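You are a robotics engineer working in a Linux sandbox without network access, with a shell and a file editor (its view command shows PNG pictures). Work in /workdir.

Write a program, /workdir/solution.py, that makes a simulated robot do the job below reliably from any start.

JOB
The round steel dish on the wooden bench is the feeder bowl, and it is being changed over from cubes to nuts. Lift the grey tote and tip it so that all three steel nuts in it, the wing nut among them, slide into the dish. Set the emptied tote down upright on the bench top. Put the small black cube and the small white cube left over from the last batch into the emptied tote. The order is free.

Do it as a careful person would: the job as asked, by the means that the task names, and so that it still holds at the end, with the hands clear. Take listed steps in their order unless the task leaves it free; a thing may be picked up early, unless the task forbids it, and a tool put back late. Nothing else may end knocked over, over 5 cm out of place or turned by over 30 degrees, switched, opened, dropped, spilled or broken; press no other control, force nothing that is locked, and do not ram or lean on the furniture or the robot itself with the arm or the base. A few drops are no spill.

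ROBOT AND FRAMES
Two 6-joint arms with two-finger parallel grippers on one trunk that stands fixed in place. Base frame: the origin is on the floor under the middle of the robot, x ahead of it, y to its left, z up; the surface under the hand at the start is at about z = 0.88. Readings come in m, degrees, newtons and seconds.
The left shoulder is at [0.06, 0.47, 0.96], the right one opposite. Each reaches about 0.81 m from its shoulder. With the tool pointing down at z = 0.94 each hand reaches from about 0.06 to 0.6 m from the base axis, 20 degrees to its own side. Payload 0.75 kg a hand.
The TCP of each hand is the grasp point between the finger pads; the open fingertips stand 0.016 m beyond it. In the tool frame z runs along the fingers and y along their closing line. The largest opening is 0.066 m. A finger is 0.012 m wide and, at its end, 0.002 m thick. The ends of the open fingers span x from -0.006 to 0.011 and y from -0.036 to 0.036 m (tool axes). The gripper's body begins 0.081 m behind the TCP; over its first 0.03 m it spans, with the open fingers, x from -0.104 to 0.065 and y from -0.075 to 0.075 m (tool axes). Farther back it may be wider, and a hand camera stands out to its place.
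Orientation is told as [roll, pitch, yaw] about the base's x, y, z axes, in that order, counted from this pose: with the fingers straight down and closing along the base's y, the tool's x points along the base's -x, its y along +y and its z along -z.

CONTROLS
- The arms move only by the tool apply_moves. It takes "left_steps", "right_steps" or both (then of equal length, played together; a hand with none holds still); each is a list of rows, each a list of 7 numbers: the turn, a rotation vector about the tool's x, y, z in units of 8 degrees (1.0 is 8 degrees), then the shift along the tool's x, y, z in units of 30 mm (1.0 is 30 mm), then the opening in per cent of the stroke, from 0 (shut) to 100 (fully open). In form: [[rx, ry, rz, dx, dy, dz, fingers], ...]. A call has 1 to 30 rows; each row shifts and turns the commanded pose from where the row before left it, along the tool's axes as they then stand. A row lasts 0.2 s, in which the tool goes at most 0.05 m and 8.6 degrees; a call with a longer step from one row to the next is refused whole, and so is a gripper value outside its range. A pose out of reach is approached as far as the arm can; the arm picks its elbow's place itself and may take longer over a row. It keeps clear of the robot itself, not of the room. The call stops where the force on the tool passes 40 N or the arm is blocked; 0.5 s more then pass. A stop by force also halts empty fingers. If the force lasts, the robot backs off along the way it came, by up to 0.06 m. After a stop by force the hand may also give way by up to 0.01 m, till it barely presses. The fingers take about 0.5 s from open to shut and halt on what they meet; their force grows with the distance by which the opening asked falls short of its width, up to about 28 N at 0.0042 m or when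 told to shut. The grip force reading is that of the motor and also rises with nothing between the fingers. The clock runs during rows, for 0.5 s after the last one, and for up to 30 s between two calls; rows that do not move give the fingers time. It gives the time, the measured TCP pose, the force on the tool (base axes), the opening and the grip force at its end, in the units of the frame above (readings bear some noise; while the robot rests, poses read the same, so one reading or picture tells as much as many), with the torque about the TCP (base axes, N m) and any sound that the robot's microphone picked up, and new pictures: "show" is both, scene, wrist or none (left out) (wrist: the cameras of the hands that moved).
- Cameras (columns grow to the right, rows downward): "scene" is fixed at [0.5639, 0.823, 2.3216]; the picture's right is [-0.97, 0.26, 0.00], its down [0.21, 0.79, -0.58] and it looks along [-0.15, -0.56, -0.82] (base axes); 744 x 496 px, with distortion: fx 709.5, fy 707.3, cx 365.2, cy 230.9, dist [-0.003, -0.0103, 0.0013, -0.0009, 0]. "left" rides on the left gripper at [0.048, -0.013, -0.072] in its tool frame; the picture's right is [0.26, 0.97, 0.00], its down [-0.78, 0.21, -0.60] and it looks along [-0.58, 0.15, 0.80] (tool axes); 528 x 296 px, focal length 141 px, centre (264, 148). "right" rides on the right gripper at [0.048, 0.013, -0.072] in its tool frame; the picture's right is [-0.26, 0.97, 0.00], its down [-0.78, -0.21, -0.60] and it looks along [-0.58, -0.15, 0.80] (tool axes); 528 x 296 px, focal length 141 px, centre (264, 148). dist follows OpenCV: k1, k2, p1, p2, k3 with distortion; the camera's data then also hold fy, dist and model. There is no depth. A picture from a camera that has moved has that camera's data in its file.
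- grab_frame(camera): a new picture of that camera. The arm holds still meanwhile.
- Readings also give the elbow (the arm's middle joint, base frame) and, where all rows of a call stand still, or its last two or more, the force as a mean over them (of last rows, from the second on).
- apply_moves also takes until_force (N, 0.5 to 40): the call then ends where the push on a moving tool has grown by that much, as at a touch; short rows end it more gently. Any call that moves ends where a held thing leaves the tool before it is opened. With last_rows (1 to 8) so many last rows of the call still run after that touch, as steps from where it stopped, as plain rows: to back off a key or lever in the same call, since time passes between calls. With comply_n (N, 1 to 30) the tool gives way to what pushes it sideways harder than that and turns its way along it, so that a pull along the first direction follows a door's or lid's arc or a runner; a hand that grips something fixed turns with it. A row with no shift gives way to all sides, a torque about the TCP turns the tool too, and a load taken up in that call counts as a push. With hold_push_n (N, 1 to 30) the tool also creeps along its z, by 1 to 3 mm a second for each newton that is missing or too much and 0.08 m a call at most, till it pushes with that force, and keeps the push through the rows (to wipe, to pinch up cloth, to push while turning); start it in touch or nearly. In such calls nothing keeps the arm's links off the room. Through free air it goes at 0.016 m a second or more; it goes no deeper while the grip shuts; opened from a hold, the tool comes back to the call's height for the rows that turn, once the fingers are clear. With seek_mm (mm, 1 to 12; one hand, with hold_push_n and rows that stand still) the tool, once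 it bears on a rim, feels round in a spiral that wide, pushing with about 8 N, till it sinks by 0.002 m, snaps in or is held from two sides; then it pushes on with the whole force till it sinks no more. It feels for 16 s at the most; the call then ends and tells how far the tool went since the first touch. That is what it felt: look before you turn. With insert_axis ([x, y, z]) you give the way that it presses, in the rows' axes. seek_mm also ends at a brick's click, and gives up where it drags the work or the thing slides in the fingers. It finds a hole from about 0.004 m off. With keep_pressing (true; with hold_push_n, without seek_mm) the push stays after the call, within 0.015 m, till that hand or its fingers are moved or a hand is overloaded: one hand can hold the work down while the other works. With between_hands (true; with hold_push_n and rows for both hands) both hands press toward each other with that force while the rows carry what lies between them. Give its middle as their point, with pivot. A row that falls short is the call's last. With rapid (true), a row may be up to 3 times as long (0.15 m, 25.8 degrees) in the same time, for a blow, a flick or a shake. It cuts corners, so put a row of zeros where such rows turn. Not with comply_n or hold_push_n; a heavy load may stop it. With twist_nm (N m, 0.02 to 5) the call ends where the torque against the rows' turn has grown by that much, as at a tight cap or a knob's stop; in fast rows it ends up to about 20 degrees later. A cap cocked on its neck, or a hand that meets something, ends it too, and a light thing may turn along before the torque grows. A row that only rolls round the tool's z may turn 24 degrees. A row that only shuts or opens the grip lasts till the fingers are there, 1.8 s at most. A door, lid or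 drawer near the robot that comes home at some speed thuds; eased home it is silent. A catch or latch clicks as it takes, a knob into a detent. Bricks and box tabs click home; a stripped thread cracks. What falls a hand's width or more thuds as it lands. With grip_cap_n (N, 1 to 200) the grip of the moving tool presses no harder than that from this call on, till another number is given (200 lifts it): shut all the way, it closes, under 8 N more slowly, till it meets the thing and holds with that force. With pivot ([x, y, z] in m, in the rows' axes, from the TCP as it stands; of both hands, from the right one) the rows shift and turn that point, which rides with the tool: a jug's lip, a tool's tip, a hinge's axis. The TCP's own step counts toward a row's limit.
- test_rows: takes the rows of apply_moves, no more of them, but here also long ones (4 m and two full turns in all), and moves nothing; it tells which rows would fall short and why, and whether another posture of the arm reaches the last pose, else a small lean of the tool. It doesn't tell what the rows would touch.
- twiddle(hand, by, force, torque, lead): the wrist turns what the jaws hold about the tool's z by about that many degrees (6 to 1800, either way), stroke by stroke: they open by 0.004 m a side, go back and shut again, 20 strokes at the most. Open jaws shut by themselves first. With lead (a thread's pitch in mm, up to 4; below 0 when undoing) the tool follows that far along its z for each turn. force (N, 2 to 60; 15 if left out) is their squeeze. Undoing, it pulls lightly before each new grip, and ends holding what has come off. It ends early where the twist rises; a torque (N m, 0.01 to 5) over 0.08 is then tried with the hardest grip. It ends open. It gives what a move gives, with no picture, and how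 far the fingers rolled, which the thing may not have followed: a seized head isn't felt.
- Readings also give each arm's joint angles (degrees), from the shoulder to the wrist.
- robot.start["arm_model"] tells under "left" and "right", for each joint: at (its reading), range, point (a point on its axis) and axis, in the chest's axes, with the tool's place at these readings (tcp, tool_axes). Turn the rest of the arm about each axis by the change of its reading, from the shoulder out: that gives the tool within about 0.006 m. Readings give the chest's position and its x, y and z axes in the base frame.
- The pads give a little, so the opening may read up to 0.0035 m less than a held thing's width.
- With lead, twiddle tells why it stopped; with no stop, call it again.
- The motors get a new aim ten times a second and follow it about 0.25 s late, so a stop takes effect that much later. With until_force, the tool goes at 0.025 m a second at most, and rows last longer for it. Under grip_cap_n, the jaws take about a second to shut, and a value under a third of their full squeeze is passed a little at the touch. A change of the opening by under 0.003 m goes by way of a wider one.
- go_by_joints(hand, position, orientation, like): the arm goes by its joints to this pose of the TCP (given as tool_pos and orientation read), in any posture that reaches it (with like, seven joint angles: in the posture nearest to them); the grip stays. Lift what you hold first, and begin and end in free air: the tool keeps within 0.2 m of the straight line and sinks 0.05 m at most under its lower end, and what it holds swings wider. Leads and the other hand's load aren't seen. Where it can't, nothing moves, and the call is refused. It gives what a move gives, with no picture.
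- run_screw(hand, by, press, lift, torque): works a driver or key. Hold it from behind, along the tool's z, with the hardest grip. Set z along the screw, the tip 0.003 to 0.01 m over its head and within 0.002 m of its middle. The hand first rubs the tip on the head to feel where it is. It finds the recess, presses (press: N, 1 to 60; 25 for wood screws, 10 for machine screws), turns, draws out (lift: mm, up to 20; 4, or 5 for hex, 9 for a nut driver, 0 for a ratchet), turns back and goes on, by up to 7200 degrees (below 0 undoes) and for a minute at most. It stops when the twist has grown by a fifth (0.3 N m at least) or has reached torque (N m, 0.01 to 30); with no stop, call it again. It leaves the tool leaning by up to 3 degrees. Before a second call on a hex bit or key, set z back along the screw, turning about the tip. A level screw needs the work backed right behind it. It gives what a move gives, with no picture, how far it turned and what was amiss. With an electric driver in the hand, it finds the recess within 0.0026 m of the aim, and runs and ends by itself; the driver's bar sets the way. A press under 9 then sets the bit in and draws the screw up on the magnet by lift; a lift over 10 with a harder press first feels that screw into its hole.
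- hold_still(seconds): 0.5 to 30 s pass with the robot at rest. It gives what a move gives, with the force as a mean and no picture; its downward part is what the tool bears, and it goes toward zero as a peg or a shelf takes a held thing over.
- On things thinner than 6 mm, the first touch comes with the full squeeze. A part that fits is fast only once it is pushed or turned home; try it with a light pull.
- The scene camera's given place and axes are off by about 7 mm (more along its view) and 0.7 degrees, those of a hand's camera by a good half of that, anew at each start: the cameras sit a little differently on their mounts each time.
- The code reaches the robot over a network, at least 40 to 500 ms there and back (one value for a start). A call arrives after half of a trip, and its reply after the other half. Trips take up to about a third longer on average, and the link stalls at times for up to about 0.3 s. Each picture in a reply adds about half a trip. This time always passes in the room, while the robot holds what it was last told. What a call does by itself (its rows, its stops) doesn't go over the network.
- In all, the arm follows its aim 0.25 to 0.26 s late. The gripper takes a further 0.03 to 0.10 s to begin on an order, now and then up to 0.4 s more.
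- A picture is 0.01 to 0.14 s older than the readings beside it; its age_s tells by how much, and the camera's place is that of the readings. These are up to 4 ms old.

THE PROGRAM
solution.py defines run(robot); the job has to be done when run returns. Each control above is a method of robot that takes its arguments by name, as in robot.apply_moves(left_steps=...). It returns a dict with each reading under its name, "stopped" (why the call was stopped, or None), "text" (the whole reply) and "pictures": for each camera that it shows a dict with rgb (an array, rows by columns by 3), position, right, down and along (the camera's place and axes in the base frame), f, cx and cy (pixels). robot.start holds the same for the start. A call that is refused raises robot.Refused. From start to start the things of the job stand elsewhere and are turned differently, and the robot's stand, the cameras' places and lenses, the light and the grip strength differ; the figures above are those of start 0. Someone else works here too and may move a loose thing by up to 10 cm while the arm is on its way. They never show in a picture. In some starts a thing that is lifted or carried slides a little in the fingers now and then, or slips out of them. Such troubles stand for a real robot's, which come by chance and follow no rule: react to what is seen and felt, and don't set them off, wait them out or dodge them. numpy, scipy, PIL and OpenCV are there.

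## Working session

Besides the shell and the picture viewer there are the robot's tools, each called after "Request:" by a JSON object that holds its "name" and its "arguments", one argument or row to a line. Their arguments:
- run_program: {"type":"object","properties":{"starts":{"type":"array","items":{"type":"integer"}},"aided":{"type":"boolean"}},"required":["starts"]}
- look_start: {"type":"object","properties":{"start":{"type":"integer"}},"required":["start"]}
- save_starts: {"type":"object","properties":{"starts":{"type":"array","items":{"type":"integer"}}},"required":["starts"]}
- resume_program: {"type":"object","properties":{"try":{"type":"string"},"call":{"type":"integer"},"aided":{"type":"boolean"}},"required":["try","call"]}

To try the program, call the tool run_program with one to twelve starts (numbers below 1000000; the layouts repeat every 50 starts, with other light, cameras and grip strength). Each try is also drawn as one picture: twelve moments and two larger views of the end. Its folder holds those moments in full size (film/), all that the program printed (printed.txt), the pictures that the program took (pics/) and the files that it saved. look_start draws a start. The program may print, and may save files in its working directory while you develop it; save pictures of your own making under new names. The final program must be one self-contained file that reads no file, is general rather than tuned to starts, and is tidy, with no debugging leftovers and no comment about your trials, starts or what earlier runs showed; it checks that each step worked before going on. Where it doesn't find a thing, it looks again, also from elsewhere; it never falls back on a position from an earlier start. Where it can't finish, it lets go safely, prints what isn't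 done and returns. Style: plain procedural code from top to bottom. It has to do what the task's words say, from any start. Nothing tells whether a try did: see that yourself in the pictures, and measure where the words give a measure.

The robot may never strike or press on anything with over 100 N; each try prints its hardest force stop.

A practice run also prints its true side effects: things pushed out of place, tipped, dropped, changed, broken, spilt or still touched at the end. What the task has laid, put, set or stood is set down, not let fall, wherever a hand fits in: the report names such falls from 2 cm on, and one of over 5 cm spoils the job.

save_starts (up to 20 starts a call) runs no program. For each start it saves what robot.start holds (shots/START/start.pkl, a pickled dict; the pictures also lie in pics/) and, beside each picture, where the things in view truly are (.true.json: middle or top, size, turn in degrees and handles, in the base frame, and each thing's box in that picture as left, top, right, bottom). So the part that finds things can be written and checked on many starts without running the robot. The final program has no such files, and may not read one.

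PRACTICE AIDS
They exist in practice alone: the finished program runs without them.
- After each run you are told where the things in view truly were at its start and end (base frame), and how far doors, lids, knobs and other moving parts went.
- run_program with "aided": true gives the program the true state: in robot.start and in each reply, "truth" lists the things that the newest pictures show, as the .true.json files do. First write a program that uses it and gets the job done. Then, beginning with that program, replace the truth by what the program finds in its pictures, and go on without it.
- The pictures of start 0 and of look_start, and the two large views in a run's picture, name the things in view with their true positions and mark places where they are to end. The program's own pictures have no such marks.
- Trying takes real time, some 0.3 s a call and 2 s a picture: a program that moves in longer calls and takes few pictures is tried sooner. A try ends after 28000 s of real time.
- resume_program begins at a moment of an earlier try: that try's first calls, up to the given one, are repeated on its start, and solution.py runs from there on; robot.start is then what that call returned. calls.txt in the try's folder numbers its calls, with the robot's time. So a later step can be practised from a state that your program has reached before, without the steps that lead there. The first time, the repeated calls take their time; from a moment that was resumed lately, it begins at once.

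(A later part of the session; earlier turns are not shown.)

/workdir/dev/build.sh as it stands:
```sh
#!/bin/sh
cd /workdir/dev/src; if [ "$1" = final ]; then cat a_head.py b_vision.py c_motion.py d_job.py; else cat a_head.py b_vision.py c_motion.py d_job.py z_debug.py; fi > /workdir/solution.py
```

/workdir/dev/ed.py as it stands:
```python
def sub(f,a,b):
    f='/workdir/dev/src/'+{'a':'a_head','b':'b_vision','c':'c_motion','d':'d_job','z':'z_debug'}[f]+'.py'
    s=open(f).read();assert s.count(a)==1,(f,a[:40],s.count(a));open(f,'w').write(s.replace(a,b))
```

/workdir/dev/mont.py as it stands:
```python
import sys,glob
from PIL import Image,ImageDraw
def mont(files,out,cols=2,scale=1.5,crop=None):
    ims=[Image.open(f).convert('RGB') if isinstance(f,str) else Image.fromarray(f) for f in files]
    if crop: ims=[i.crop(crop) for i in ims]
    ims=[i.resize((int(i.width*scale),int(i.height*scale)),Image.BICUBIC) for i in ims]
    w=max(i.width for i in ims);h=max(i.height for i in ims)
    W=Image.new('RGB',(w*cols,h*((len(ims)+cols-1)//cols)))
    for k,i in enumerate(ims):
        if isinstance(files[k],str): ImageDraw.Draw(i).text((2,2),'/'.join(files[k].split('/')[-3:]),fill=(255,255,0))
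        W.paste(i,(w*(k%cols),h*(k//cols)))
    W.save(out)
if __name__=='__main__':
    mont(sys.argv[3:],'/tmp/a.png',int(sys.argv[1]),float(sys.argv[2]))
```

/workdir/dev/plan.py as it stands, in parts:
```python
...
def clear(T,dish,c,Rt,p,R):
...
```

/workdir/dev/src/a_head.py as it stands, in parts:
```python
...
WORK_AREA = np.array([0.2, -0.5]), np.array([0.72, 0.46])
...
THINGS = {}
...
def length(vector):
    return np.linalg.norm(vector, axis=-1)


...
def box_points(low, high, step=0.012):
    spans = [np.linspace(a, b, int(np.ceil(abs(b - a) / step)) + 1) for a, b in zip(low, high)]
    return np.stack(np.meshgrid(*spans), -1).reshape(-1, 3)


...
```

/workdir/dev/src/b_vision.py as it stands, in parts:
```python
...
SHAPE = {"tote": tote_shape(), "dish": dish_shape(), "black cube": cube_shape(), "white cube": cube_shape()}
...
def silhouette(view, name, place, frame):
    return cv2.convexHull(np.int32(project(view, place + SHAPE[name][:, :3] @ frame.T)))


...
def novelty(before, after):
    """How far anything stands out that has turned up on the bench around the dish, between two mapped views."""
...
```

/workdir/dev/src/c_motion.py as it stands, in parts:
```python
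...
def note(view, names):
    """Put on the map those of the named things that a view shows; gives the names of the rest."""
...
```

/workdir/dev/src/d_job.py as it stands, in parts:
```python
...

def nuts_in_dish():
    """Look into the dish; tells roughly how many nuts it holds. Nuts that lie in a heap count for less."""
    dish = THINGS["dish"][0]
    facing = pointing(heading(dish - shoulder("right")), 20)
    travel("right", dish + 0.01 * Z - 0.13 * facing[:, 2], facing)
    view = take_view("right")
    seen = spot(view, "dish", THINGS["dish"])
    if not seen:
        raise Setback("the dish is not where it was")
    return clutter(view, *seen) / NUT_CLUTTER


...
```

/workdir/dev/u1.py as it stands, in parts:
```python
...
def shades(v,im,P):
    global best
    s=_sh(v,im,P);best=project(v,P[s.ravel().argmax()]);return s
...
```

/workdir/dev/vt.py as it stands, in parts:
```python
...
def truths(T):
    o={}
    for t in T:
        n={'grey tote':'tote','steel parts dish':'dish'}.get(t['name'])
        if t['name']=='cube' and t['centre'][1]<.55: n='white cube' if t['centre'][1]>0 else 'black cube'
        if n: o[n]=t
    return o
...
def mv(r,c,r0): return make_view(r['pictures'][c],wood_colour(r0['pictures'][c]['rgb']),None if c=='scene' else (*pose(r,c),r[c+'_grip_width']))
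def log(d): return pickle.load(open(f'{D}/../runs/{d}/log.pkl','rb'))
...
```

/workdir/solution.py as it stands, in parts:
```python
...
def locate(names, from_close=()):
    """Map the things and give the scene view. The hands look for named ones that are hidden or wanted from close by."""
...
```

View /tmp/a.png

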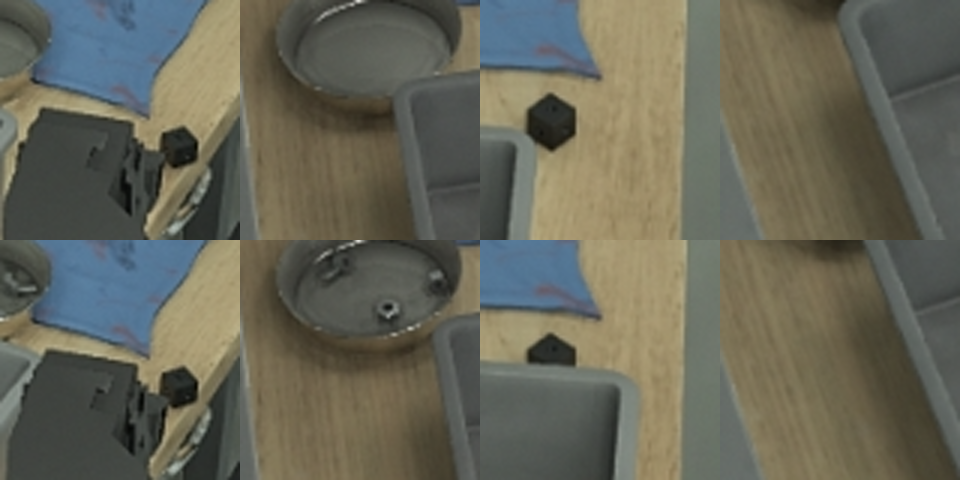

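```bash
cd /workdir/dev; cat > u7.py <<'E'
from vt import *
def novelty2(before, after):
    still = np.float32(cv2.morphologyEx(before["light"], cv2.MORPH_GRADIENT, np.ones((7, 7))) < 0.6)
    for view in (before, after):
        for name, pose in view["map"].items():
            outline = silhouette(view, name, *pose)
            cv2.fillConvexPoly(still, outline, 0)
            cv2.polylines(still, [outline], True, 0, 14 if name == "tote" else 10)
    change = cv2.GaussianBlur((after["colour"] - before["colour"]) * still[..., None], (0, 0), 1.2)
    change = length(change - cv2.GaussianBlur(change, (0, 0), 4)) * cv2.erode(still, np.ones((5,5)))
    bench = after["map"]["dish"][0] + box_points([-0.2, -0.2, 0], [0.2, 0.2, 0], 0.003)
    return shades(after, change, bench[bench[:, 0] > WORK_AREA[0][0] + 0.1]).max()
R=[]
for p in sorted(sum((glob.glob('../runs/'+a+'*') for a in sys.argv[1:]),[])):
    d=p[8:];L=log(d);a=[r for w,r in L if 'scene' in (r.get('pictures') or {}) and w=='locate'][:1]+[r for w,r in L if 'scene' in (r.get('pictures') or {}) and 'stow' in w][:1];V=[]
    if len(a)<2: continue
    THINGS.clear()
    for r in a:
        v=mv(r,'scene',L[0][1]);note(v,SHAPE);V.append(dict(v,map=dict(THINGS)))
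    if 'dish' in THINGS: R.append((round(float(novelty(*V)),3),round(float(novelty2(*V)),3),d))
print(len(R),[r for r in sorted(R)[::-1] if max(r[:2])>.055])
E
python3 u7.py 013 014 015 > /tmp/o1 & python3 u7.py 019 022 023; wait; cat /tmp/o1
```

```text
33 [(0.107, 0.094, '023_start1121'), (0.103, 0.101, '023_start1129'), (0.09, 0.11, '019_start416'), (0.074, 0.062, '022_start1109'), (0.066, 0.105, '019_start401'), (0.063, 0.087, '022_start1119'), (0.043, 0.102, '019_start445'), (0.034, 0.058, '022_start1102'), (0.033, 0.124, '023_start1126'), (0.029, 0.057, '019_start404')]
27 [(0.485, 0.476, '015_start144'), (0.068, 0.077, '013_start32'), (0.067, 0.132, '013_start27'), (0.056, 0.092, '014_start136'), (0.047, 0.109, '014_start135'), (0.044, 0.105, '015_start145'), (0.044, 0.06, '014_start140'), (0.035, 0.071, '013_start29'), (0.034, 0.147, '014_start139'), (0.033, 0.096, '015_start7'), (0.024, 0.081, '014_start142')]
```

```bash
cd /workdir/dev; python3 sm.py 015 | grep '==\|lip' | sed 's/lip.*nuts/nuts/' | cut -c1-120
```

```text
Traceback (most recent call last):
  File "/workdir/dev/sm.py", line 5, in <module>
    print('==',d,'glint',g('glint'),'clutter',g('clutter'),'nov',g('novelty'),'dish',min(g('dish')+[1]))
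                                                                                         ~^^^^^^^^
  File "/workdir/dev/sm.py", line 4, in <lambda>
    g=lambda k:[round(float(l.split()[1]),3) for l in O if l.startswith('    '+k)]
                      ~~~~~^^^^^^^^^^^^^^
ValueError: could not convert string to float: '['
```

```bash
cd /workdir/dev; cat > u8.py <<'E'
from vt import *
for p in sorted(glob.glob('../runs/01[2-8]*')):
    L=log(p[8:]);nuts=None
    for w,r in L:
        T=truths(r['truth'])
        if 'nuts_in_dish' in w and r.get('pictures') and 'dish' in T: nuts=[(int(1000*np.hypot(*np.subtract(t['centre'],T['dish']['centre'])[:2])),t['centre']) for t in r['truth'] if 'nut' in t['name']]
    if nuts and (len(nuts)<3 or max(nuts)[0]>62): print(p[8:],nuts)
E
python3 u8.py
```

```text
015_start144 [(8, [0.589, -0.228, 0.898]), (128, [0.469, -0.278, 0.889]), (52, [0.615, -0.282, 0.898])]
```

```bash
cd /workdir/dev; cat > /tmp/e.py <<'E'
import sys;sys.path.insert(0,'.')
from ed import sub
sub('d','locate([])) > 0.11','locate([])) > 0.15')
E
python3 /tmp/e.py; ./build.sh; python3 -c "import ast;ast.parse(open('/workdir/solution.py').read())"
```

```text
(no output)
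```

Request:
{"name": "run_program", "arguments": {
  "starts": [1133,1135,1136,1137,1138,1139,1140,1141,1142,1143,1144,1146]
}}

```text
start 1133: the program ran to its end; ended at 228 s after 159 calls; force stops 0; side effects: none; picture: runs/024_start1133/film.png
truly, at the start (base frame, m): grey tote middle [0.42, 0.0, 0.94], turned -90.0 degrees; steel parts dish middle [0.492, -0.3, 0.903], turned 162.0 degrees; nut middle [0.42, 0.0, 0.888], turned -90.0 degrees; wing nut middle [0.45, -0.025, 0.894], turned -90.0 degrees; nut middle [0.42, -0.05, 0.888], turned -90.0 degrees; side bench top top [0.538, -0.12, 0.88], turned -90.0 degrees; cube middle [0.359, -0.226, 0.892], turned -9.0 degrees; cube middle [0.434, 0.185, 0.892], turned 125.0 degrees; pen middle [0.318, 0.744, 0.961], turned -93.0 degrees; pen middle [0.318, 0.786, 0.961], turned -88.0 degrees; spray bottle trigger middle [0.682, 0.352, 1.105], turned to -0.0 degrees (shut 0.0, open 20.0); cube middle [0.226, 0.746, 0.897], turned -89.0 degrees; microfibre cloth middle [0.433, -0.463, 0.883], its own corners [[0.286, -0.33, 0.883], [0.297, -0.59, 0.883], [0.563, -0.586, 0.883], [0.552, -0.327, 0.886]], 100% lying open; worn pen middle [0.318, 0.828, 0.961], turned -96.0 degrees; cube middle [0.226, 0.788, 0.897], turned -91.0 degrees; lid middle [0.7, -0.32, 1.09], turned -90.0 degrees
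truly, at the end (base frame, m): grey tote middle [0.394, -0.01, 0.94], turned -91.0 degrees; steel parts dish middle [0.492, -0.3, 0.903], turned 162.0 degrees; nut middle [0.529, -0.275, 0.899], turned 173.0 degrees; wing nut middle [0.475, -0.3, 0.905], turned -159.0 degrees; nut middle [0.477, -0.282, 0.899], turned 110.0 degrees; cube middle [0.393, 0.033, 0.896], turned -1.0 degrees; cube middle [0.394, -0.055, 0.896], turned 91.0 degrees
truly, parts that move: spray bottle trigger turns from 0 (shut) to 20 (open) degrees: -0 at the start, -0 to -0 on the way, -0 at the end; second socket switch turns from -7 (shut) to 7 (open) degrees: 7 at the start, 7 to 7 on the way, 7 at the end; desk lamp switch slides from 0 (shut) to 2 (open) mm: -0 at the start, -0 to -0 on the way, -0 at the end; socket switch turns from -7 (shut) to 7 (open) degrees: -7 at the start, -7 to -7 on the way, -7 at the end
Done: tote emptied and set down
Done: nuts seen in the dish and none beside it
Done: black cube put into the tote
Done: white cube put into the tote
Done: hands clear

start 1135: the program ran to its end; ended at 242 s after 175 calls; force stops 1, the hardest at 40 N; side effects: none; picture: runs/024_start1135/film.png
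truly, at the start (base frame, m): grey tote middle [0.47, 0.05, 0.94], turned -90.0 degrees; steel parts dish middle [0.606, -0.261, 0.903], turned -106.0 degrees; nut middle [0.47, 0.05, 0.888], turned -90.0 degrees; wing nut middle [0.5, 0.025, 0.894], turned -90.0 degrees; nut middle [0.47, 0.0, 0.888], turned -90.0 degrees; cube middle [0.3, -0.193, 0.892], turned 11.0 degrees; cube middle [0.457, 0.265, 0.892], turned 123.0 degrees; pen middle [0.368, 0.794, 0.961], turned -93.0 degrees; microfibre cloth middle [0.483, -0.413, 0.883], its own corners [[0.337, -0.28, 0.883], [0.347, -0.54, 0.883], [0.613, -0.535, 0.883], [0.602, -0.276, 0.881]], 100% lying open; pen middle [0.368, 0.836, 0.961], turned -88.0 degrees; cube middle [0.276, 0.796, 0.897], turned -89.0 degrees; spray bottle trigger middle [0.732, 0.402, 1.105], turned to -0.0 degrees (shut 0.0, open 20.0)
truly, at the end (base frame, m): grey tote middle [0.389, 0.032, 0.94], turned -90.0 degrees; steel parts dish middle [0.606, -0.261, 0.903], turned -106.0 degrees; nut middle [0.607, -0.273, 0.9], turned 87.0 degrees; wing nut middle [0.584, -0.254, 0.902], turned 55.0 degrees; nut middle [0.593, -0.259, 0.9], turned 13.0 degrees; side bench top top [0.588, -0.07, 0.88], turned -90.0 degrees; cube middle [0.388, 0.072, 0.896], turned 0.0 degrees; cube middle [0.393, -0.017, 0.896], turned 91.0 degrees
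truly, parts that move: spray bottle trigger turns from 0 (shut) to 20 (open) degrees: -0 at the start, -0 to -0 on the way, -0 at the end; right side bench drawer slides from 0 (shut) to 385 (open) mm: 0 at the start, 0 to 0 on the way, 0 at the end; left side bench drawer slides from 0 (shut) to 385 (open) mm: 0 at the start, 0 to 0 on the way, 0 at the end; second socket switch turns from -7 (shut) to 7 (open) degrees: 7 at the start, 7 to 7 on the way, 7 at the end; socket switch turns from -7 (shut) to 7 (open) degrees: -7 at the start, -7 to -7 on the way, -7 at the end
Done: tote emptied and set down
Done: nuts seen in the dish and none beside it
Done: black cube put into the tote
Done: white cube put into the tote
Done: hands clear

start 1136: the program ran to its end; ended at 290 s after 172 calls; force stops 0; side effects: none; picture: runs/024_start1136/film.png
truly, at the start (base frame, m): grey tote middle [0.47, 0.05, 0.94], turned -90.0 degrees; steel parts dish middle [0.604, -0.207, 0.901], turned 176.0 degrees; nut middle [0.47, 0.05, 0.888], turned -90.0 degrees; wing nut middle [0.5, 0.025, 0.894], turned -90.0 degrees; nut middle [0.47, 0.0, 0.888], turned -90.0 degrees; side bench top top [0.588, -0.07, 0.88], turned -90.0 degrees; cube middle [0.351, -0.178, 0.892], turned 118.0 degrees; cube middle [0.464, 0.252, 0.892], turned 23.0 degrees
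truly, at the end (base frame, m): grey tote middle [0.395, 0.026, 0.94], turned -91.0 degrees; steel parts dish middle [0.604, -0.207, 0.901], turned 176.0 degrees; nut middle [0.572, -0.212, 0.898], turned -68.0 degrees; wing nut middle [0.58, -0.254, 0.904], turned 9.0 degrees; nut middle [0.586, -0.236, 0.898], turned -164.0 degrees; side bench top top [0.588, -0.07, 0.88], turned -90.0 degrees; cube middle [0.386, 0.064, 0.896], turned 93.0 degrees; cube middle [0.394, -0.018, 0.896], turned -1.0 degrees
truly, parts that move: left side bench drawer slides from 0 (shut) to 385 (open) mm: 0 at the start, 0 to 0 on the way, 0 at the end; right side bench drawer slides from 0 (shut) to 385 (open) mm: 0 at the start, 0 to 0 on the way, 0 at the end; second socket switch turns from -7 (shut) to 7 (open) degrees: 7 at the start, 7 to 7 on the way, 7 at the end; socket switch turns from -7 (shut) to 7 (open) degrees: -7 at the start, -7 to -7 on the way, -7 at the end; spray bottle trigger turns from 0 (shut) to 20 (open) degrees: -0 at the start, -0 to -0 on the way, -0 at the end
Done: tote emptied and set down
Done: nuts seen in the dish and none beside it
Done: black cube put into the tote
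Done: white cube put into the tote
Done: hands clear

start 1137: the program ran to its end; ended at 220 s after 164 calls; force stops 0; side effects: none; picture: runs/024_start1137/film.png
truly, at the start (base frame, m): grey tote middle [0.42, 0.0, 0.94], turned -90.0 degrees; steel parts dish middle [0.456, -0.293, 0.901], turned 170.0 degrees; nut middle [0.42, 0.0, 0.888], turned -90.0 degrees; wing nut middle [0.45, -0.025, 0.894], turned -90.0 degrees; nut middle [0.42, -0.05, 0.888], turned -90.0 degrees; side bench top top [0.538, -0.12, 0.88], turned -90.0 degrees; cube middle [0.269, -0.207, 0.892], turned -172.0 degrees; cube middle [0.438, 0.222, 0.892], turned -115.0 degrees; pen middle [0.318, 0.744, 0.961], turned -93.0 degrees; pen middle [0.318, 0.786, 0.961], turned -88.0 degrees; cube middle [0.226, 0.746, 0.897], turned -89.0 degrees; spray bottle trigger middle [0.682, 0.352, 1.105], turned to -0.0 degrees (shut 0.0, open 20.0); worn pen middle [0.318, 0.828, 0.961], turned -96.0 degrees; microfibre cloth middle [0.433, -0.463, 0.883], its own corners [[0.286, -0.33, 0.883], [0.297, -0.59, 0.883], [0.563, -0.586, 0.883], [0.551, -0.327, 0.886]], 100% lying open; cube middle [0.226, 0.788, 0.897], turned -91.0 degrees; lid middle [0.7, -0.32, 1.09], turned -90.0 degrees
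truly, at the end (base frame, m): grey tote middle [0.39, 0.009, 0.94], turned -91.0 degrees; steel parts dish middle [0.456, -0.293, 0.901], turned 170.0 degrees; nut middle [0.457, -0.297, 0.902], turned 150.0 degrees; wing nut middle [0.446, -0.303, 0.904], turned 109.0 degrees; nut middle [0.408, -0.307, 0.898], turned 106.0 degrees; side bench top top [0.538, -0.12, 0.88], turned -90.0 degrees; cube middle [0.39, 0.049, 0.896], turned 179.0 degrees; cube middle [0.381, -0.043, 0.896], turned -92.0 degrees
truly, parts that move: spray bottle trigger turns from 0 (shut) to 20 (open) degrees: -0 at the start, -0 to -0 on the way, -0 at the end; socket switch turns from -7 (shut) to 7 (open) degrees: -7 at the start, -7 to -7 on the way, -7 at the end; second socket switch turns from -7 (shut) to 7 (open) degrees: 7 at the start, 7 to 7 on the way, 7 at the end
Done: tote emptied and set down
Done: nuts seen in the dish and none beside it
Done: black cube put into the tote
Done: white cube put into the tote
Done: hands clear

start 1138: the program ran to its end; ended at 248 s after 157 calls; force stops 0; side effects: none; picture: runs/024_start1138/film.png
truly, at the start (base frame, m): grey tote middle [0.42, 0.05, 0.94], turned -90.0 degrees; steel parts dish middle [0.477, -0.223, 0.901], turned 31.0 degrees; nut middle [0.42, 0.05, 0.888], turned -90.0 degrees; wing nut middle [0.45, 0.025, 0.894], turned -90.0 degrees; nut middle [0.42, 0.0, 0.888], turned -90.0 degrees; side bench top top [0.538, -0.07, 0.88], turned -90.0 degrees; cube middle [0.295, -0.221, 0.892], turned 9.0 degrees; cube middle [0.321, 0.249, 0.892], turned 37.0 degrees; microfibre cloth middle [0.433, -0.413, 0.883], its own corners [[0.286, -0.28, 0.883], [0.297, -0.54, 0.883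], [0.563, -0.536, 0.883], [0.552, -0.277, 0.886]], 100% lying open; lid middle [0.7, -0.27, 1.09], turned -90.0 degrees
truly, at the end (base frame, m): grey tote middle [0.324, -0.019, 0.94], turned -90.0 degrees; steel parts dish middle [0.477, -0.223, 0.901], turned 31.0 degrees; nut middle [0.454, -0.214, 0.902], turned 161.0 degrees; wing nut middle [0.476, -0.243, 0.904], turned 117.0 degrees; nut middle [0.489, -0.208, 0.902], turned -175.0 degrees; side bench top top [0.538, -0.07, 0.88], turned -90.0 degrees; cube middle [0.322, 0.019, 0.896], turned 1.0 degrees; cube middle [0.329, -0.067, 0.896], turned -90.0 degrees; microfibre cloth middle [0.433, -0.413, 0.883], its own corners [[0.286, -0.28, 0.883], [0.297, -0.54, 0.883], [0.563, -0.536, 0.883], [0.552, -0.277, 0.886]], 100% lying open
truly, parts that move: spray bottle trigger turns from 0 (shut) to 20 (open) degrees: -0 at the start, -0 to -0 on the way, -0 at the end; socket switch turns from -7 (shut) to 7 (open) degrees: -7 at the start, -7 to -7 on the way, -7 at the end
Done: tote emptied and set down
Done: nuts seen in the dish and none beside it
Done: black cube put into the tote
Done: white cube put into the tote
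Done: hands clear

start 1139: the program ran to its end; ended at 217 s after 166 calls; force stops 0; side effects: none; picture: runs/024_start1139/film.png
truly, at the start (base frame, m): grey tote middle [0.42, -0.05, 0.94], turned -90.0 degrees; steel parts dish middle [0.541, -0.329, 0.901], turned -141.0 degrees; nut middle [0.42, -0.05, 0.888], turned -90.0 degrees; wing nut middle [0.45, -0.075, 0.894], turned -90.0 degrees; nut middle [0.42, -0.1, 0.888], turned -90.0 degrees; cube middle [0.394, -0.325, 0.892], turned 162.0 degrees; cube middle [0.489, 0.163, 0.892], turned 147.0 degrees; pen middle [0.318, 0.694, 0.961], turned -93.0 degrees; pen middle [0.318, 0.736, 0.961], turned -88.0 degrees; cube middle [0.226, 0.696, 0.897], turned -89.0 degrees; worn pen middle [0.318, 0.778, 0.961], turned -96.0 degrees; cube middle [0.226, 0.738, 0.897], turned -91.0 degrees; pen rack middle [0.318, 0.778, 0.914], turned -90.0 degrees; pen middle [0.318, 0.82, 0.961], turned -86.0 degrees; cube pallet middle [0.205, 0.738, 0.886], turned -90.0 degrees; wand switch middle [0.118, 0.723, 0.903], slid to 0.0 (shut 0.0, open 0.008)
truly, at the end (base frame, m): grey tote middle [0.386, -0.032, 0.94], turned -90.0 degrees; steel parts dish middle [0.541, -0.329, 0.901], turned -141.0 degrees; nut middle [0.534, -0.345, 0.898], turned 138.0 degrees; wing nut middle [0.499, -0.337, 0.899], turned 37.0 degrees; nut middle [0.528, -0.321, 0.902], turned 161.0 degrees; side bench top top [0.538, -0.17, 0.88], turned -90.0 degrees; cube middle [0.386, 0.012, 0.896], turned -91.0 degrees; cube middle [0.376, -0.072, 0.896], turned 179.0 degrees
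truly, parts that move: wand switch slides from 0 (shut) to 8 (open) mm: 0 at the start, 0 to 0 on the way, 0 at the end; second socket switch turns from -7 (shut) to 7 (open) degrees: 7 at the start, 7 to 7 on the way, 7 at the end; socket switch turns from -7 (shut) to 7 (open) degrees: -7 at the start, -7 to -7 on the way, -7 at the end; spray bottle trigger turns from 0 (shut) to 20 (open) degrees: -0 at the start, -0 to -0 on the way, -0 at the end
Done: tote emptied and set down
Done: nuts seen in the dish and none beside it
Done: black cube put into the tote
Done: white cube put into the tote
Done: hands clear

start 1140: the program ran to its end; ended at 304 s after 190 calls; force stops 0; side effects: none; picture: runs/024_start1140/film.png
truly, at the start (base frame, m): grey tote middle [0.42, 0.0, 0.94], turned -90.0 degrees; steel parts dish middle [0.519, -0.276, 0.901], turned -48.0 degrees; nut middle [0.42, 0.0, 0.888], turned -90.0 degrees; wing nut middle [0.45, -0.025, 0.894], turned -90.0 degrees; nut middle [0.42, -0.05, 0.888], turned -90.0 degrees; side bench top top [0.538, -0.12, 0.88], turned -90.0 degrees; cube middle [0.317, -0.222, 0.892], turned 85.0 degrees; cube middle [0.375, 0.2, 0.892], turned -141.0 degrees; pen middle [0.318, 0.744, 0.961], turned -93.0 degrees; pen middle [0.318, 0.786, 0.961], turned -88.0 degrees; spray bottle trigger middle [0.682, 0.352, 1.105], turned to -0.0 degrees (shut 0.0, open 20.0); cube middle [0.226, 0.746, 0.897], turned -89.0 degrees; worn pen middle [0.318, 0.828, 0.961], turned -96.0 degrees; microfibre cloth middle [0.433, -0.463, 0.883], its own corners [[0.286, -0.33, 0.883], [0.297, -0.59, 0.883], [0.563, -0.586, 0.883], [0.552, -0.327, 0.886]], 100% lying open; lid middle [0.7,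 -0.32, 1.09], turned -90.0 degrees; cube middle [0.226, 0.788, 0.897], turned -91.0 degrees
truly, at the end (base frame, m): grey tote middle [0.393, -0.006, 0.94], turned -89.0 degrees; steel parts dish middle [0.519, -0.276, 0.901], turned -48.0 degrees; nut middle [0.513, -0.289, 0.898], turned 160.0 degrees; wing nut middle [0.491, -0.246, 0.899], turned 173.0 degrees; nut middle [0.492, -0.302, 0.898], turned 133.0 degrees; side bench top top [0.538, -0.12, 0.88], turned -90.0 degrees; cube middle [0.386, 0.034, 0.896], turned 93.0 degrees; cube middle [0.4, -0.047, 0.896], turned -178.0 degrees
truly, parts that move: spray bottle trigger turns from 0 (shut) to 20 (open) degrees: -0 at the start, -0 to -0 on the way, -0 at the end; second socket switch turns from -7 (shut) to 7 (open) degrees: 7 at the start, 7 to 7 on the way, 7 at the end; socket switch turns from -7 (shut) to 7 (open) degrees: -7 at the start, -7 to -7 on the way, -7 at the end
Setback: the tote is not standing where it should.
Setback: the tote had to be moved first.
Done: tote emptied and set down
Done: nuts seen in the dish and none beside it
Done: black cube put into the tote
Done: white cube put into the tote
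Done: hands clear

start 1141: the program ran to its end; ended at 249 s after 169 calls; force stops 0; side effects: none; picture: runs/024_start1141/film.png
truly, at the start (base frame, m): grey tote middle [0.42, -0.05, 0.94], turned -90.0 degrees; steel parts dish middle [0.44, -0.324, 0.901], turned -166.0 degrees; nut middle [0.42, -0.05, 0.888], turned -90.0 degrees; wing nut middle [0.45, -0.075, 0.894], turned -90.0 degrees; nut middle [0.42, -0.1, 0.888], turned -90.0 degrees; side bench top top [0.538, -0.17, 0.88], turned -90.0 degrees; cube middle [0.288, -0.322, 0.892], turned 26.0 degrees; cube middle [0.541, 0.19, 0.892], turned -160.0 degrees; pen middle [0.318, 0.694, 0.961], turned -93.0 degrees; pen middle [0.318, 0.736, 0.961], turned -88.0 degrees; cube middle [0.226, 0.696, 0.897], turned -89.0 degrees; worn pen middle [0.318, 0.778, 0.961], turned -96.0 degrees; cube middle [0.226, 0.738, 0.897], turned -91.0 degrees; pen rack middle [0.318, 0.778, 0.914], turned -90.0 degrees; pen middle [0.318, 0.82, 0.961], turned -86.0 degrees; cube pallet middle [0.205, 0.738, 0.886], turned -90.0 degrees
truly, at the end (base frame, m): grey tote middle [0.391, -0.021, 0.94], turned -91.0 degrees; steel parts dish middle [0.44, -0.324, 0.901], turned -166.0 degrees; nut middle [0.433, -0.33, 0.898], turned -67.0 degrees; wing nut middle [0.394, -0.327, 0.9], turned -28.0 degrees; nut middle [0.448, -0.296, 0.898], turned 115.0 degrees; side bench top top [0.538, -0.17, 0.88], turned -90.0 degrees; cube middle [0.388, 0.025, 0.896], turned 87.0 degrees; cube middle [0.393, -0.068, 0.896], turned -179.0 degrees
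truly, parts that move: second socket switch turns from -7 (shut) to 7 (open) degrees: 7 at the start, 7 to 7 on the way, 7 at the end; spray bottle trigger turns from 0 (shut) to 20 (open) degrees: -0 at the start, -0 to -0 on the way, -0 at the end
Done: tote emptied and set down
Done: nuts seen in the dish and none beside it
Done: black cube put into the tote
Done: white cube put into the tote
Done: hands clear

start 1142: the program ran to its end; ended at 549 s after 416 calls; force stops 0; side effects: none; picture: runs/024_start1142/film.png
truly, at the start (base frame, m): grey tote middle [0.42, 0.05, 0.94], turned -90.0 degrees; steel parts dish middle [0.475, -0.226, 0.901], turned -138.0 degrees; nut middle [0.42, 0.05, 0.888], turned -90.0 degrees; wing nut middle [0.45, 0.025, 0.894], turned -90.0 degrees; nut middle [0.42, 0.0, 0.888], turned -90.0 degrees; side bench top top [0.538, -0.07, 0.88], turned -90.0 degrees; cube middle [0.24, -0.157, 0.892], turned -129.0 degrees; cube middle [0.522, 0.232, 0.892], turned 173.0 degrees; pen middle [0.318, 0.794, 0.961], turned -93.0 degrees; spray bottle trigger middle [0.682, 0.402, 1.105], turned to -0.0 degrees (shut 0.0, open 20.0); pen middle [0.318, 0.836, 0.961], turned -88.0 degrees; cube middle [0.226, 0.796, 0.897], turned -89.0 degrees
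truly, at the end (base frame, m): grey tote middle [0.385, 0.06, 0.94], turned -90.0 degrees; steel parts dish middle [0.475, -0.226, 0.901], turned -138.0 degrees; nut middle [0.441, -0.254, 0.902], turned -153.0 degrees; wing nut middle [0.457, -0.267, 0.899], turned 6.0 degrees; nut middle [0.508, -0.226, 0.898], turned 50.0 degrees; cube middle [0.376, 0.102, 0.896], turned -92.0 degrees; cube middle [0.379, 0.013, 0.896], turned -180.0 degrees; microfibre cloth middle [0.433, -0.413, 0.883], its own corners [[0.286, -0.28, 0.883], [0.297, -0.54, 0.883], [0.563, -0.536, 0.883], [0.552, -0.277, 0.886]], 100% lying open
truly, parts that move: spray bottle trigger turns from 0 (shut) to 20 (open) degrees: -0 at the start, -0 to -0 on the way, -0 at the end; right side bench drawer slides from 0 (shut) to 385 (open) mm: 0 at the start, 0 to 0 on the way, 0 at the end; second socket switch turns from -7 (shut) to 7 (open) degrees: 7 at the start, 7 to 7 on the way, 7 at the end; socket switch turns from -7 (shut) to 7 (open) degrees: -7 at the start, -7 to -7 on the way, -7 at the end
Setback: the left hand can't reach [ 0.73 -0.11  1.07].
Setback: the right hand can't reach [ 0.71 -0.34  1.23].
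Setback: the right hand can't reach [ 0.72 -0.33  1.23].
Setback: the right hand can't reach [ 0.74 -0.35  1.23].
Done: tote emptied and set down
NOT DONE: nuts seen in the dish and none beside it
Done: black cube put into the tote
Done: white cube put into the tote
Done: hands clear

start 1143: the program ran to its end; ended at 279 s after 208 calls; force stops 0; side effects: none; picture: runs/024_start1143/film.png
truly, at the start (base frame, m): grey tote middle [0.42, 0.05, 0.94], turned -90.0 degrees; steel parts dish middle [0.555, -0.25, 0.903], turned 73.0 degrees; nut middle [0.42, 0.05, 0.888], turned -90.0 degrees; wing nut middle [0.45, 0.025, 0.894], turned -90.0 degrees; nut middle [0.42, 0.0, 0.888], turned -90.0 degrees; side bench top top [0.538, -0.07, 0.88], turned -90.0 degrees; cube middle [0.26, -0.26, 0.892], turned 58.0 degrees; cube middle [0.48, 0.281, 0.892], turned -149.0 degrees; pen middle [0.318, 0.794, 0.961], turned -93.0 degrees; spray bottle trigger middle [0.682, 0.402, 1.105], turned to -0.0 degrees (shut 0.0, open 20.0); pen middle [0.318, 0.836, 0.961], turned -88.0 degrees; cube middle [0.226, 0.796, 0.897], turned -89.0 degrees
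truly, at the end (base frame, m): grey tote middle [0.395, 0.027, 0.94], turned -89.0 degrees; steel parts dish middle [0.555, -0.25, 0.903], turned 73.0 degrees; nut middle [0.563, -0.228, 0.899], turned -178.0 degrees; wing nut middle [0.569, -0.269, 0.901], turned 28.0 degrees; nut middle [0.548, -0.27, 0.9], turned -45.0 degrees; side bench top top [0.538, -0.07, 0.88], turned -90.0 degrees; cube middle [0.389, 0.059, 0.896], turned -178.0 degrees; cube middle [0.402, -0.01, 0.896], turned -176.0 degrees; microfibre cloth middle [0.433, -0.413, 0.883], its own corners [[0.286, -0.28, 0.883], [0.297, -0.54, 0.883], [0.563, -0.536, 0.883], [0.552, -0.277, 0.881]], 100% lying open
truly, parts that move: spray bottle trigger turns from 0 (shut) to 20 (open) degrees: -0 at the start, -0 to -0 on the way, -0 at the end; second socket switch turns from -7 (shut) to 7 (open) degrees: 7 at the start, 7 to 7 on the way, 7 at the end; desk lamp switch slides from 0 (shut) to 2 (open) mm: -0 at the start, -0 to -0 on the way, -0 at the end; right side bench drawer slides from 0 (shut) to 385 (open) mm: 0 at the start, 0 to 0 on the way, 0 at the end; socket switch turns from -7 (shut) to 7 (open) degrees: -7 at the start, -7 to -7 on the way, -7 at the end
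Setback: the tote slipped.
Setback: the tote had to be moved first.
Done: tote emptied and set down
Done: nuts seen in the dish and none beside it
Done: black cube put into the tote
Done: white cube put into the tote
Done: hands clear

start 1144: the program ran to its end; ended at 232 s after 171 calls; force stops 0; side effects: none; picture: runs/024_start1144/film.png
truly, at the start (base frame, m): grey tote middle [0.47, 0.05, 0.94], turned -90.0 degrees; steel parts dish middle [0.59, -0.236, 0.901], turned -144.0 degrees; nut middle [0.47, 0.05, 0.888], turned -90.0 degrees; wing nut middle [0.5, 0.025, 0.894], turned -90.0 degrees; nut middle [0.47, 0.0, 0.888], turned -90.0 degrees; side bench top top [0.588, -0.07, 0.88], turned -90.0 degrees; cube middle [0.366, -0.177, 0.892], turned 23.0 degrees; cube middle [0.51, 0.253, 0.892], turned -95.0 degrees; pen middle [0.368, 0.794, 0.961], turned -93.0 degrees; pen middle [0.368, 0.836, 0.961], turned -88.0 degrees; cube middle [0.276, 0.796, 0.897], turned -89.0 degrees; spray bottle trigger middle [0.732, 0.402, 1.105], turned to -0.0 degrees (shut 0.0, open 20.0)
truly, at the end (base frame, m): grey tote middle [0.4, 0.033, 0.94], turned -91.0 degrees; steel parts dish middle [0.59, -0.236, 0.901], turned -144.0 degrees; nut middle [0.591, -0.283, 0.902], turned 110.0 degrees; wing nut middle [0.588, -0.266, 0.899], turned 32.0 degrees; nut middle [0.582, -0.248, 0.902], turned -124.0 degrees; side bench top top [0.588, -0.07, 0.88], turned -90.0 degrees; cube middle [0.401, 0.072, 0.896], turned -1.0 degrees; cube middle [0.401, -0.004, 0.896], turned -91.0 degrees
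truly, parts that move: spray bottle trigger turns from 0 (shut) to 20 (open) degrees: -0 at the start, -0 to -0 on the way, -0 at the end; second socket switch turns from -7 (shut) to 7 (open) degrees: 7 at the start, 7 to 7 on the way, 7 at the end; right side bench drawer slides from 0 (shut) to 385 (open) mm: 0 at the start, 0 to 0 on the way, 0 at the end; socket switch turns from -7 (shut) to 7 (open) degrees: -7 at the start, -7 to -7 on the way, -7 at the end
Done: tote emptied and set down
Done: nuts seen in the dish and none beside it
Done: black cube put into the tote
Done: white cube put into the tote
Done: hands clear

start 1146: the program ran to its end; ended at 241 s after 173 calls; force stops 0; side effects: none; picture: runs/024_start1146/film.png
truly, at the start (base frame, m): grey tote middle [0.42, 0.05, 0.94], turned -90.0 degrees; steel parts dish middle [0.492, -0.243, 0.901], turned -102.0 degrees; nut middle [0.42, 0.05, 0.888], turned -90.0 degrees; wing nut middle [0.45, 0.025, 0.894], turned -90.0 degrees; nut middle [0.42, 0.0, 0.888], turned -90.0 degrees; cube middle [0.264, -0.196, 0.892], turned 166.0 degrees; cube middle [0.418, 0.255, 0.892], turned -114.0 degrees; pen middle [0.318, 0.794, 0.961], turned -93.0 degrees; spray bottle trigger middle [0.682, 0.402, 1.105], turned to -0.0 degrees (shut 0.0, open 20.0); pen middle [0.318, 0.836, 0.961], turned -88.0 degrees; cube middle [0.226, 0.796, 0.897], turned -89.0 degrees
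truly, at the end (base frame, m): grey tote middle [0.388, 0.032, 0.94], turned -91.0 degrees; steel parts dish middle [0.492, -0.243, 0.901], turned -102.0 degrees; nut middle [0.45, -0.243, 0.898], turned 82.0 degrees; wing nut middle [0.459, -0.259, 0.904], turned -135.0 degrees; nut middle [0.518, -0.276, 0.898], turned -143.0 degrees; cube middle [0.39, 0.076, 0.896], turned 180.0 degrees; cube middle [0.38, -0.011, 0.896], turned -91.0 degrees; microfibre cloth middle [0.433, -0.413, 0.883], its own corners [[0.286, -0.28, 0.883], [0.297, -0.54, 0.883], [0.563, -0.536, 0.883], [0.552, -0.277, 0.886]], 100% lying open
truly, parts that move: spray bottle trigger turns from 0 (shut) to 20 (open) degrees: -0 at the start, -0 to -0 on the way, -0 at the end; right side bench drawer slides from 0 (shut) to 385 (open) mm: 0 at the start, 0 to 0 on the way, 0 at the end; second socket switch turns from -7 (shut) to 7 (open) degrees: 7 at the start, 7 to 7 on the way, 7 at the end; socket switch turns from -7 (shut) to 7 (open) degrees: -7 at the start, -7 to -7 on the way, -7 at the end
Done: tote emptied and set down
NOT DONE: nuts seen in the dish and none beside it
Done: black cube put into the tote
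Done: white cube put into the tote
Done: hands clear
```

```bash
cd /workdir/dev; python3 sm.py 024
```

```text
== 024_start1133 glint [0.076] clutter [2185.0] nov [0.029] dish 0.54
== 024_start1135 glint [0.048] clutter [1304.0] nov [0.077] dish 0.52
   !! 178.0 stow_cube/stow_cube stopped in row 1 (right hand): the force on the tool passed its limit at 40 N (the readings are from after the stop); the
== 024_start1136 glint [0.084] clutter [1767.0] nov [0.026] dish 0.6
== 024_start1137 glint [0.04] clutter [1650.0] nov [0.027] dish 0.54
== 024_start1138 glint [0.04] clutter [2124.0] nov [0.033] dish 0.61
== 024_start1139 glint [0.052] clutter [1958.0] nov [0.032] dish 0.61
== 024_start1140 glint [0.074, 0.068] clutter [2026.0, 2029.0] nov [0.049] dish 0.47
== 024_start1141 glint [0.035] clutter [1970.0] nov [0.029] dish 0.5
== 024_start1142 glint [0.056] clutter [1860.0] nov [0.479] dish 0.39
   !!SETBACK in move the left hand can't reach [ 0.73 -0.11  1.07]
   !!SETBACK in move the right hand can't reach [ 0.71 -0.34  1.23]
== 024_start1143 glint [0.062] clutter [1744.0] nov [0.056] dish 0.56
   !!SETBACK in move the tote slipped
== 024_start1144 glint [0.029] clutter [1779.0] nov [0.028] dish 0.55
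== 024_start1146 glint [0.071] clutter [2111.0] nov [0.214] dish 0.62
```

```bash
cd /workdir/dev; grep -n 'search dish\|shift\|SETB\|    dish' ../runs/024_start1142/out.txt | cut -c1-110 | head -36; grep -B5 'passed its' ../runs/024_start1135/out.txt | cut -c1-150; cat > u9.py <<'E'
from vt import *
ims=[]
for d,ks in (('024_start1142',(1,2)),('024_start1146',(1,5))):
    L=log(d);S=[(w,r) for w,r in L if 'scene' in (r.get('pictures') or {})]
    ims.append(np.hstack([S[k][1]['pictures']['scene']['rgb'] for k in ks]))
cv2.imwrite('/tmp/a.png',np.vstack(ims)[...,::-1])
E
python3 u9.py
```

```text
5:    search dish scene [0.45 0.44 0.41] [ 0.68  -0.439  0.889] [ 0 -1 -8]
18:    search dish scene [0.44 0.42 0.31] [ 0.68  -0.44   0.888] [-1 -1  6]
19:    shift [ 0.008 -0.026  0.   ]
32:    dish 0.39 None
33:!!SETBACK in move the left hand can't reach [ 0.73 -0.11  1.07]
37:    search dish scene [0.78 0.21 0.2 ] [ 0.471 -0.229  0.874] [1 1 0]
50:    search dish scene [0.54 0.42 0.4 ] [ 0.469 -0.226  0.876] [1 0 4]
66:    search dish scene [0.43 0.26 0.26] [ 0.693 -0.471  0.885] [-1 -1 10]
67:    shift [ 0.026 -0.033  0.   ]
76:!!SETBACK in move the right hand can't reach [ 0.71 -0.34  1.23]
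78:    search dish scene [0.78 0.21 0.19] [ 0.488 -0.236  0.874] [ 1  0 -5]
91:    search dish scene [0.55 0.45 0.44] [ 0.489 -0.235  0.874] [1 0 9]
109:    search dish scene [0.45 0.43 0.37] [ 0.705 -0.468  0.891] [-1  0  1]
110:    shift [ 0.045 -0.031  0.   ]
117:!!SETBACK in move the right hand can't reach [ 0.72 -0.33  1.23]
119:    search dish scene [0.78 0.22 0.19] [ 0.508 -0.235  0.873] [1 1 0]
132:    search dish scene [0.65 0.44 0.23] [ 0.507 -0.234  0.873] [ 1  0 -5]
148:    search dish scene [0.44 0.44 0.26] [ 0.724 -0.469  0.889] [-1 -1 -5]
149:    shift [ 0.064 -0.047  0.   ]
156:!!SETBACK in move the right hand can't reach [ 0.74 -0.35  1.23]
158:    search dish scene [0.7  0.21 0.18] [ 0.527 -0.25   0.873] [1 0 2]
171:    search dish scene [0.65 0.2  0.19] [ 0.526 -0.249  0.875] [1 0 2]
183:    search dish scene [0.7  0.21 0.2 ] [ 0.526 -0.25   0.874] [1 0 2]
184:    shift [ 0.007 -0.034  0.   ]
195:    dish 0.7 [30 23 20]
198:    dish 0.7 [0 0 0]
201:    dish 0.72 [ 0 -3  0]
204:    dish 0.64 [ 0 -4  0]
207:    dish 0.63 [ 0 -3  0]
210:    dish 0.68 [ 0 -4  0]
213:    dish 0.73 [ 1 -5  0]
216:    dish 0.73 [0 0 0]
219:    dish 0.74 [ 1 -6  0]
225:    search dish scene [0.79 0.2  0.2 ] [ 0.469 -0.236  0.876] [1 0 3]
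238:    search dish wrist [0.8  0.34 0.23] [ 0.463 -0.231  0.877] [0 2 2]
245:    search dish scene [0.57 0.45 0.43] [ 0.47  -0.236  0.875] [ 2  1 -3]
173.2 stow_cube/stow_cube/close_in r [ 0.306 -0.245  1.02 ] err [1 1 1] lead [ 0 -1 -5] F 5 w 0.0532 q [ 25 -11 115  31  69 -83]
    search black cube wrist [0.71 0.36 0.34] [ 0.299 -0.181  0.87 ] [1 0 9]
175.8 stow_cube/stow_cube/close_in r [ 0.303 -0.208  0.932] err [0 0 0] lead [-1  0 -7] F 6 w 0.0532 q [ 31  -2 124  38  51 -92]
    search black cube wrist [0.68 0.68 0.5 ] [ 0.299 -0.183  0.873] [ 0  0 10]
177.1 stow_cube/stow_cube/close_in r [ 0.299 -0.186  0.898] err [ 0 -1  0] lead [-2  0 -7] F 13 w 0.0526 q [ 35   3 124  40  44 -92]
!! 178.0 stow_cube/stow_cube stopped in row 1 (right hand): the force on the tool passed its limit at 40 N (the readings are from after the stop); the
```

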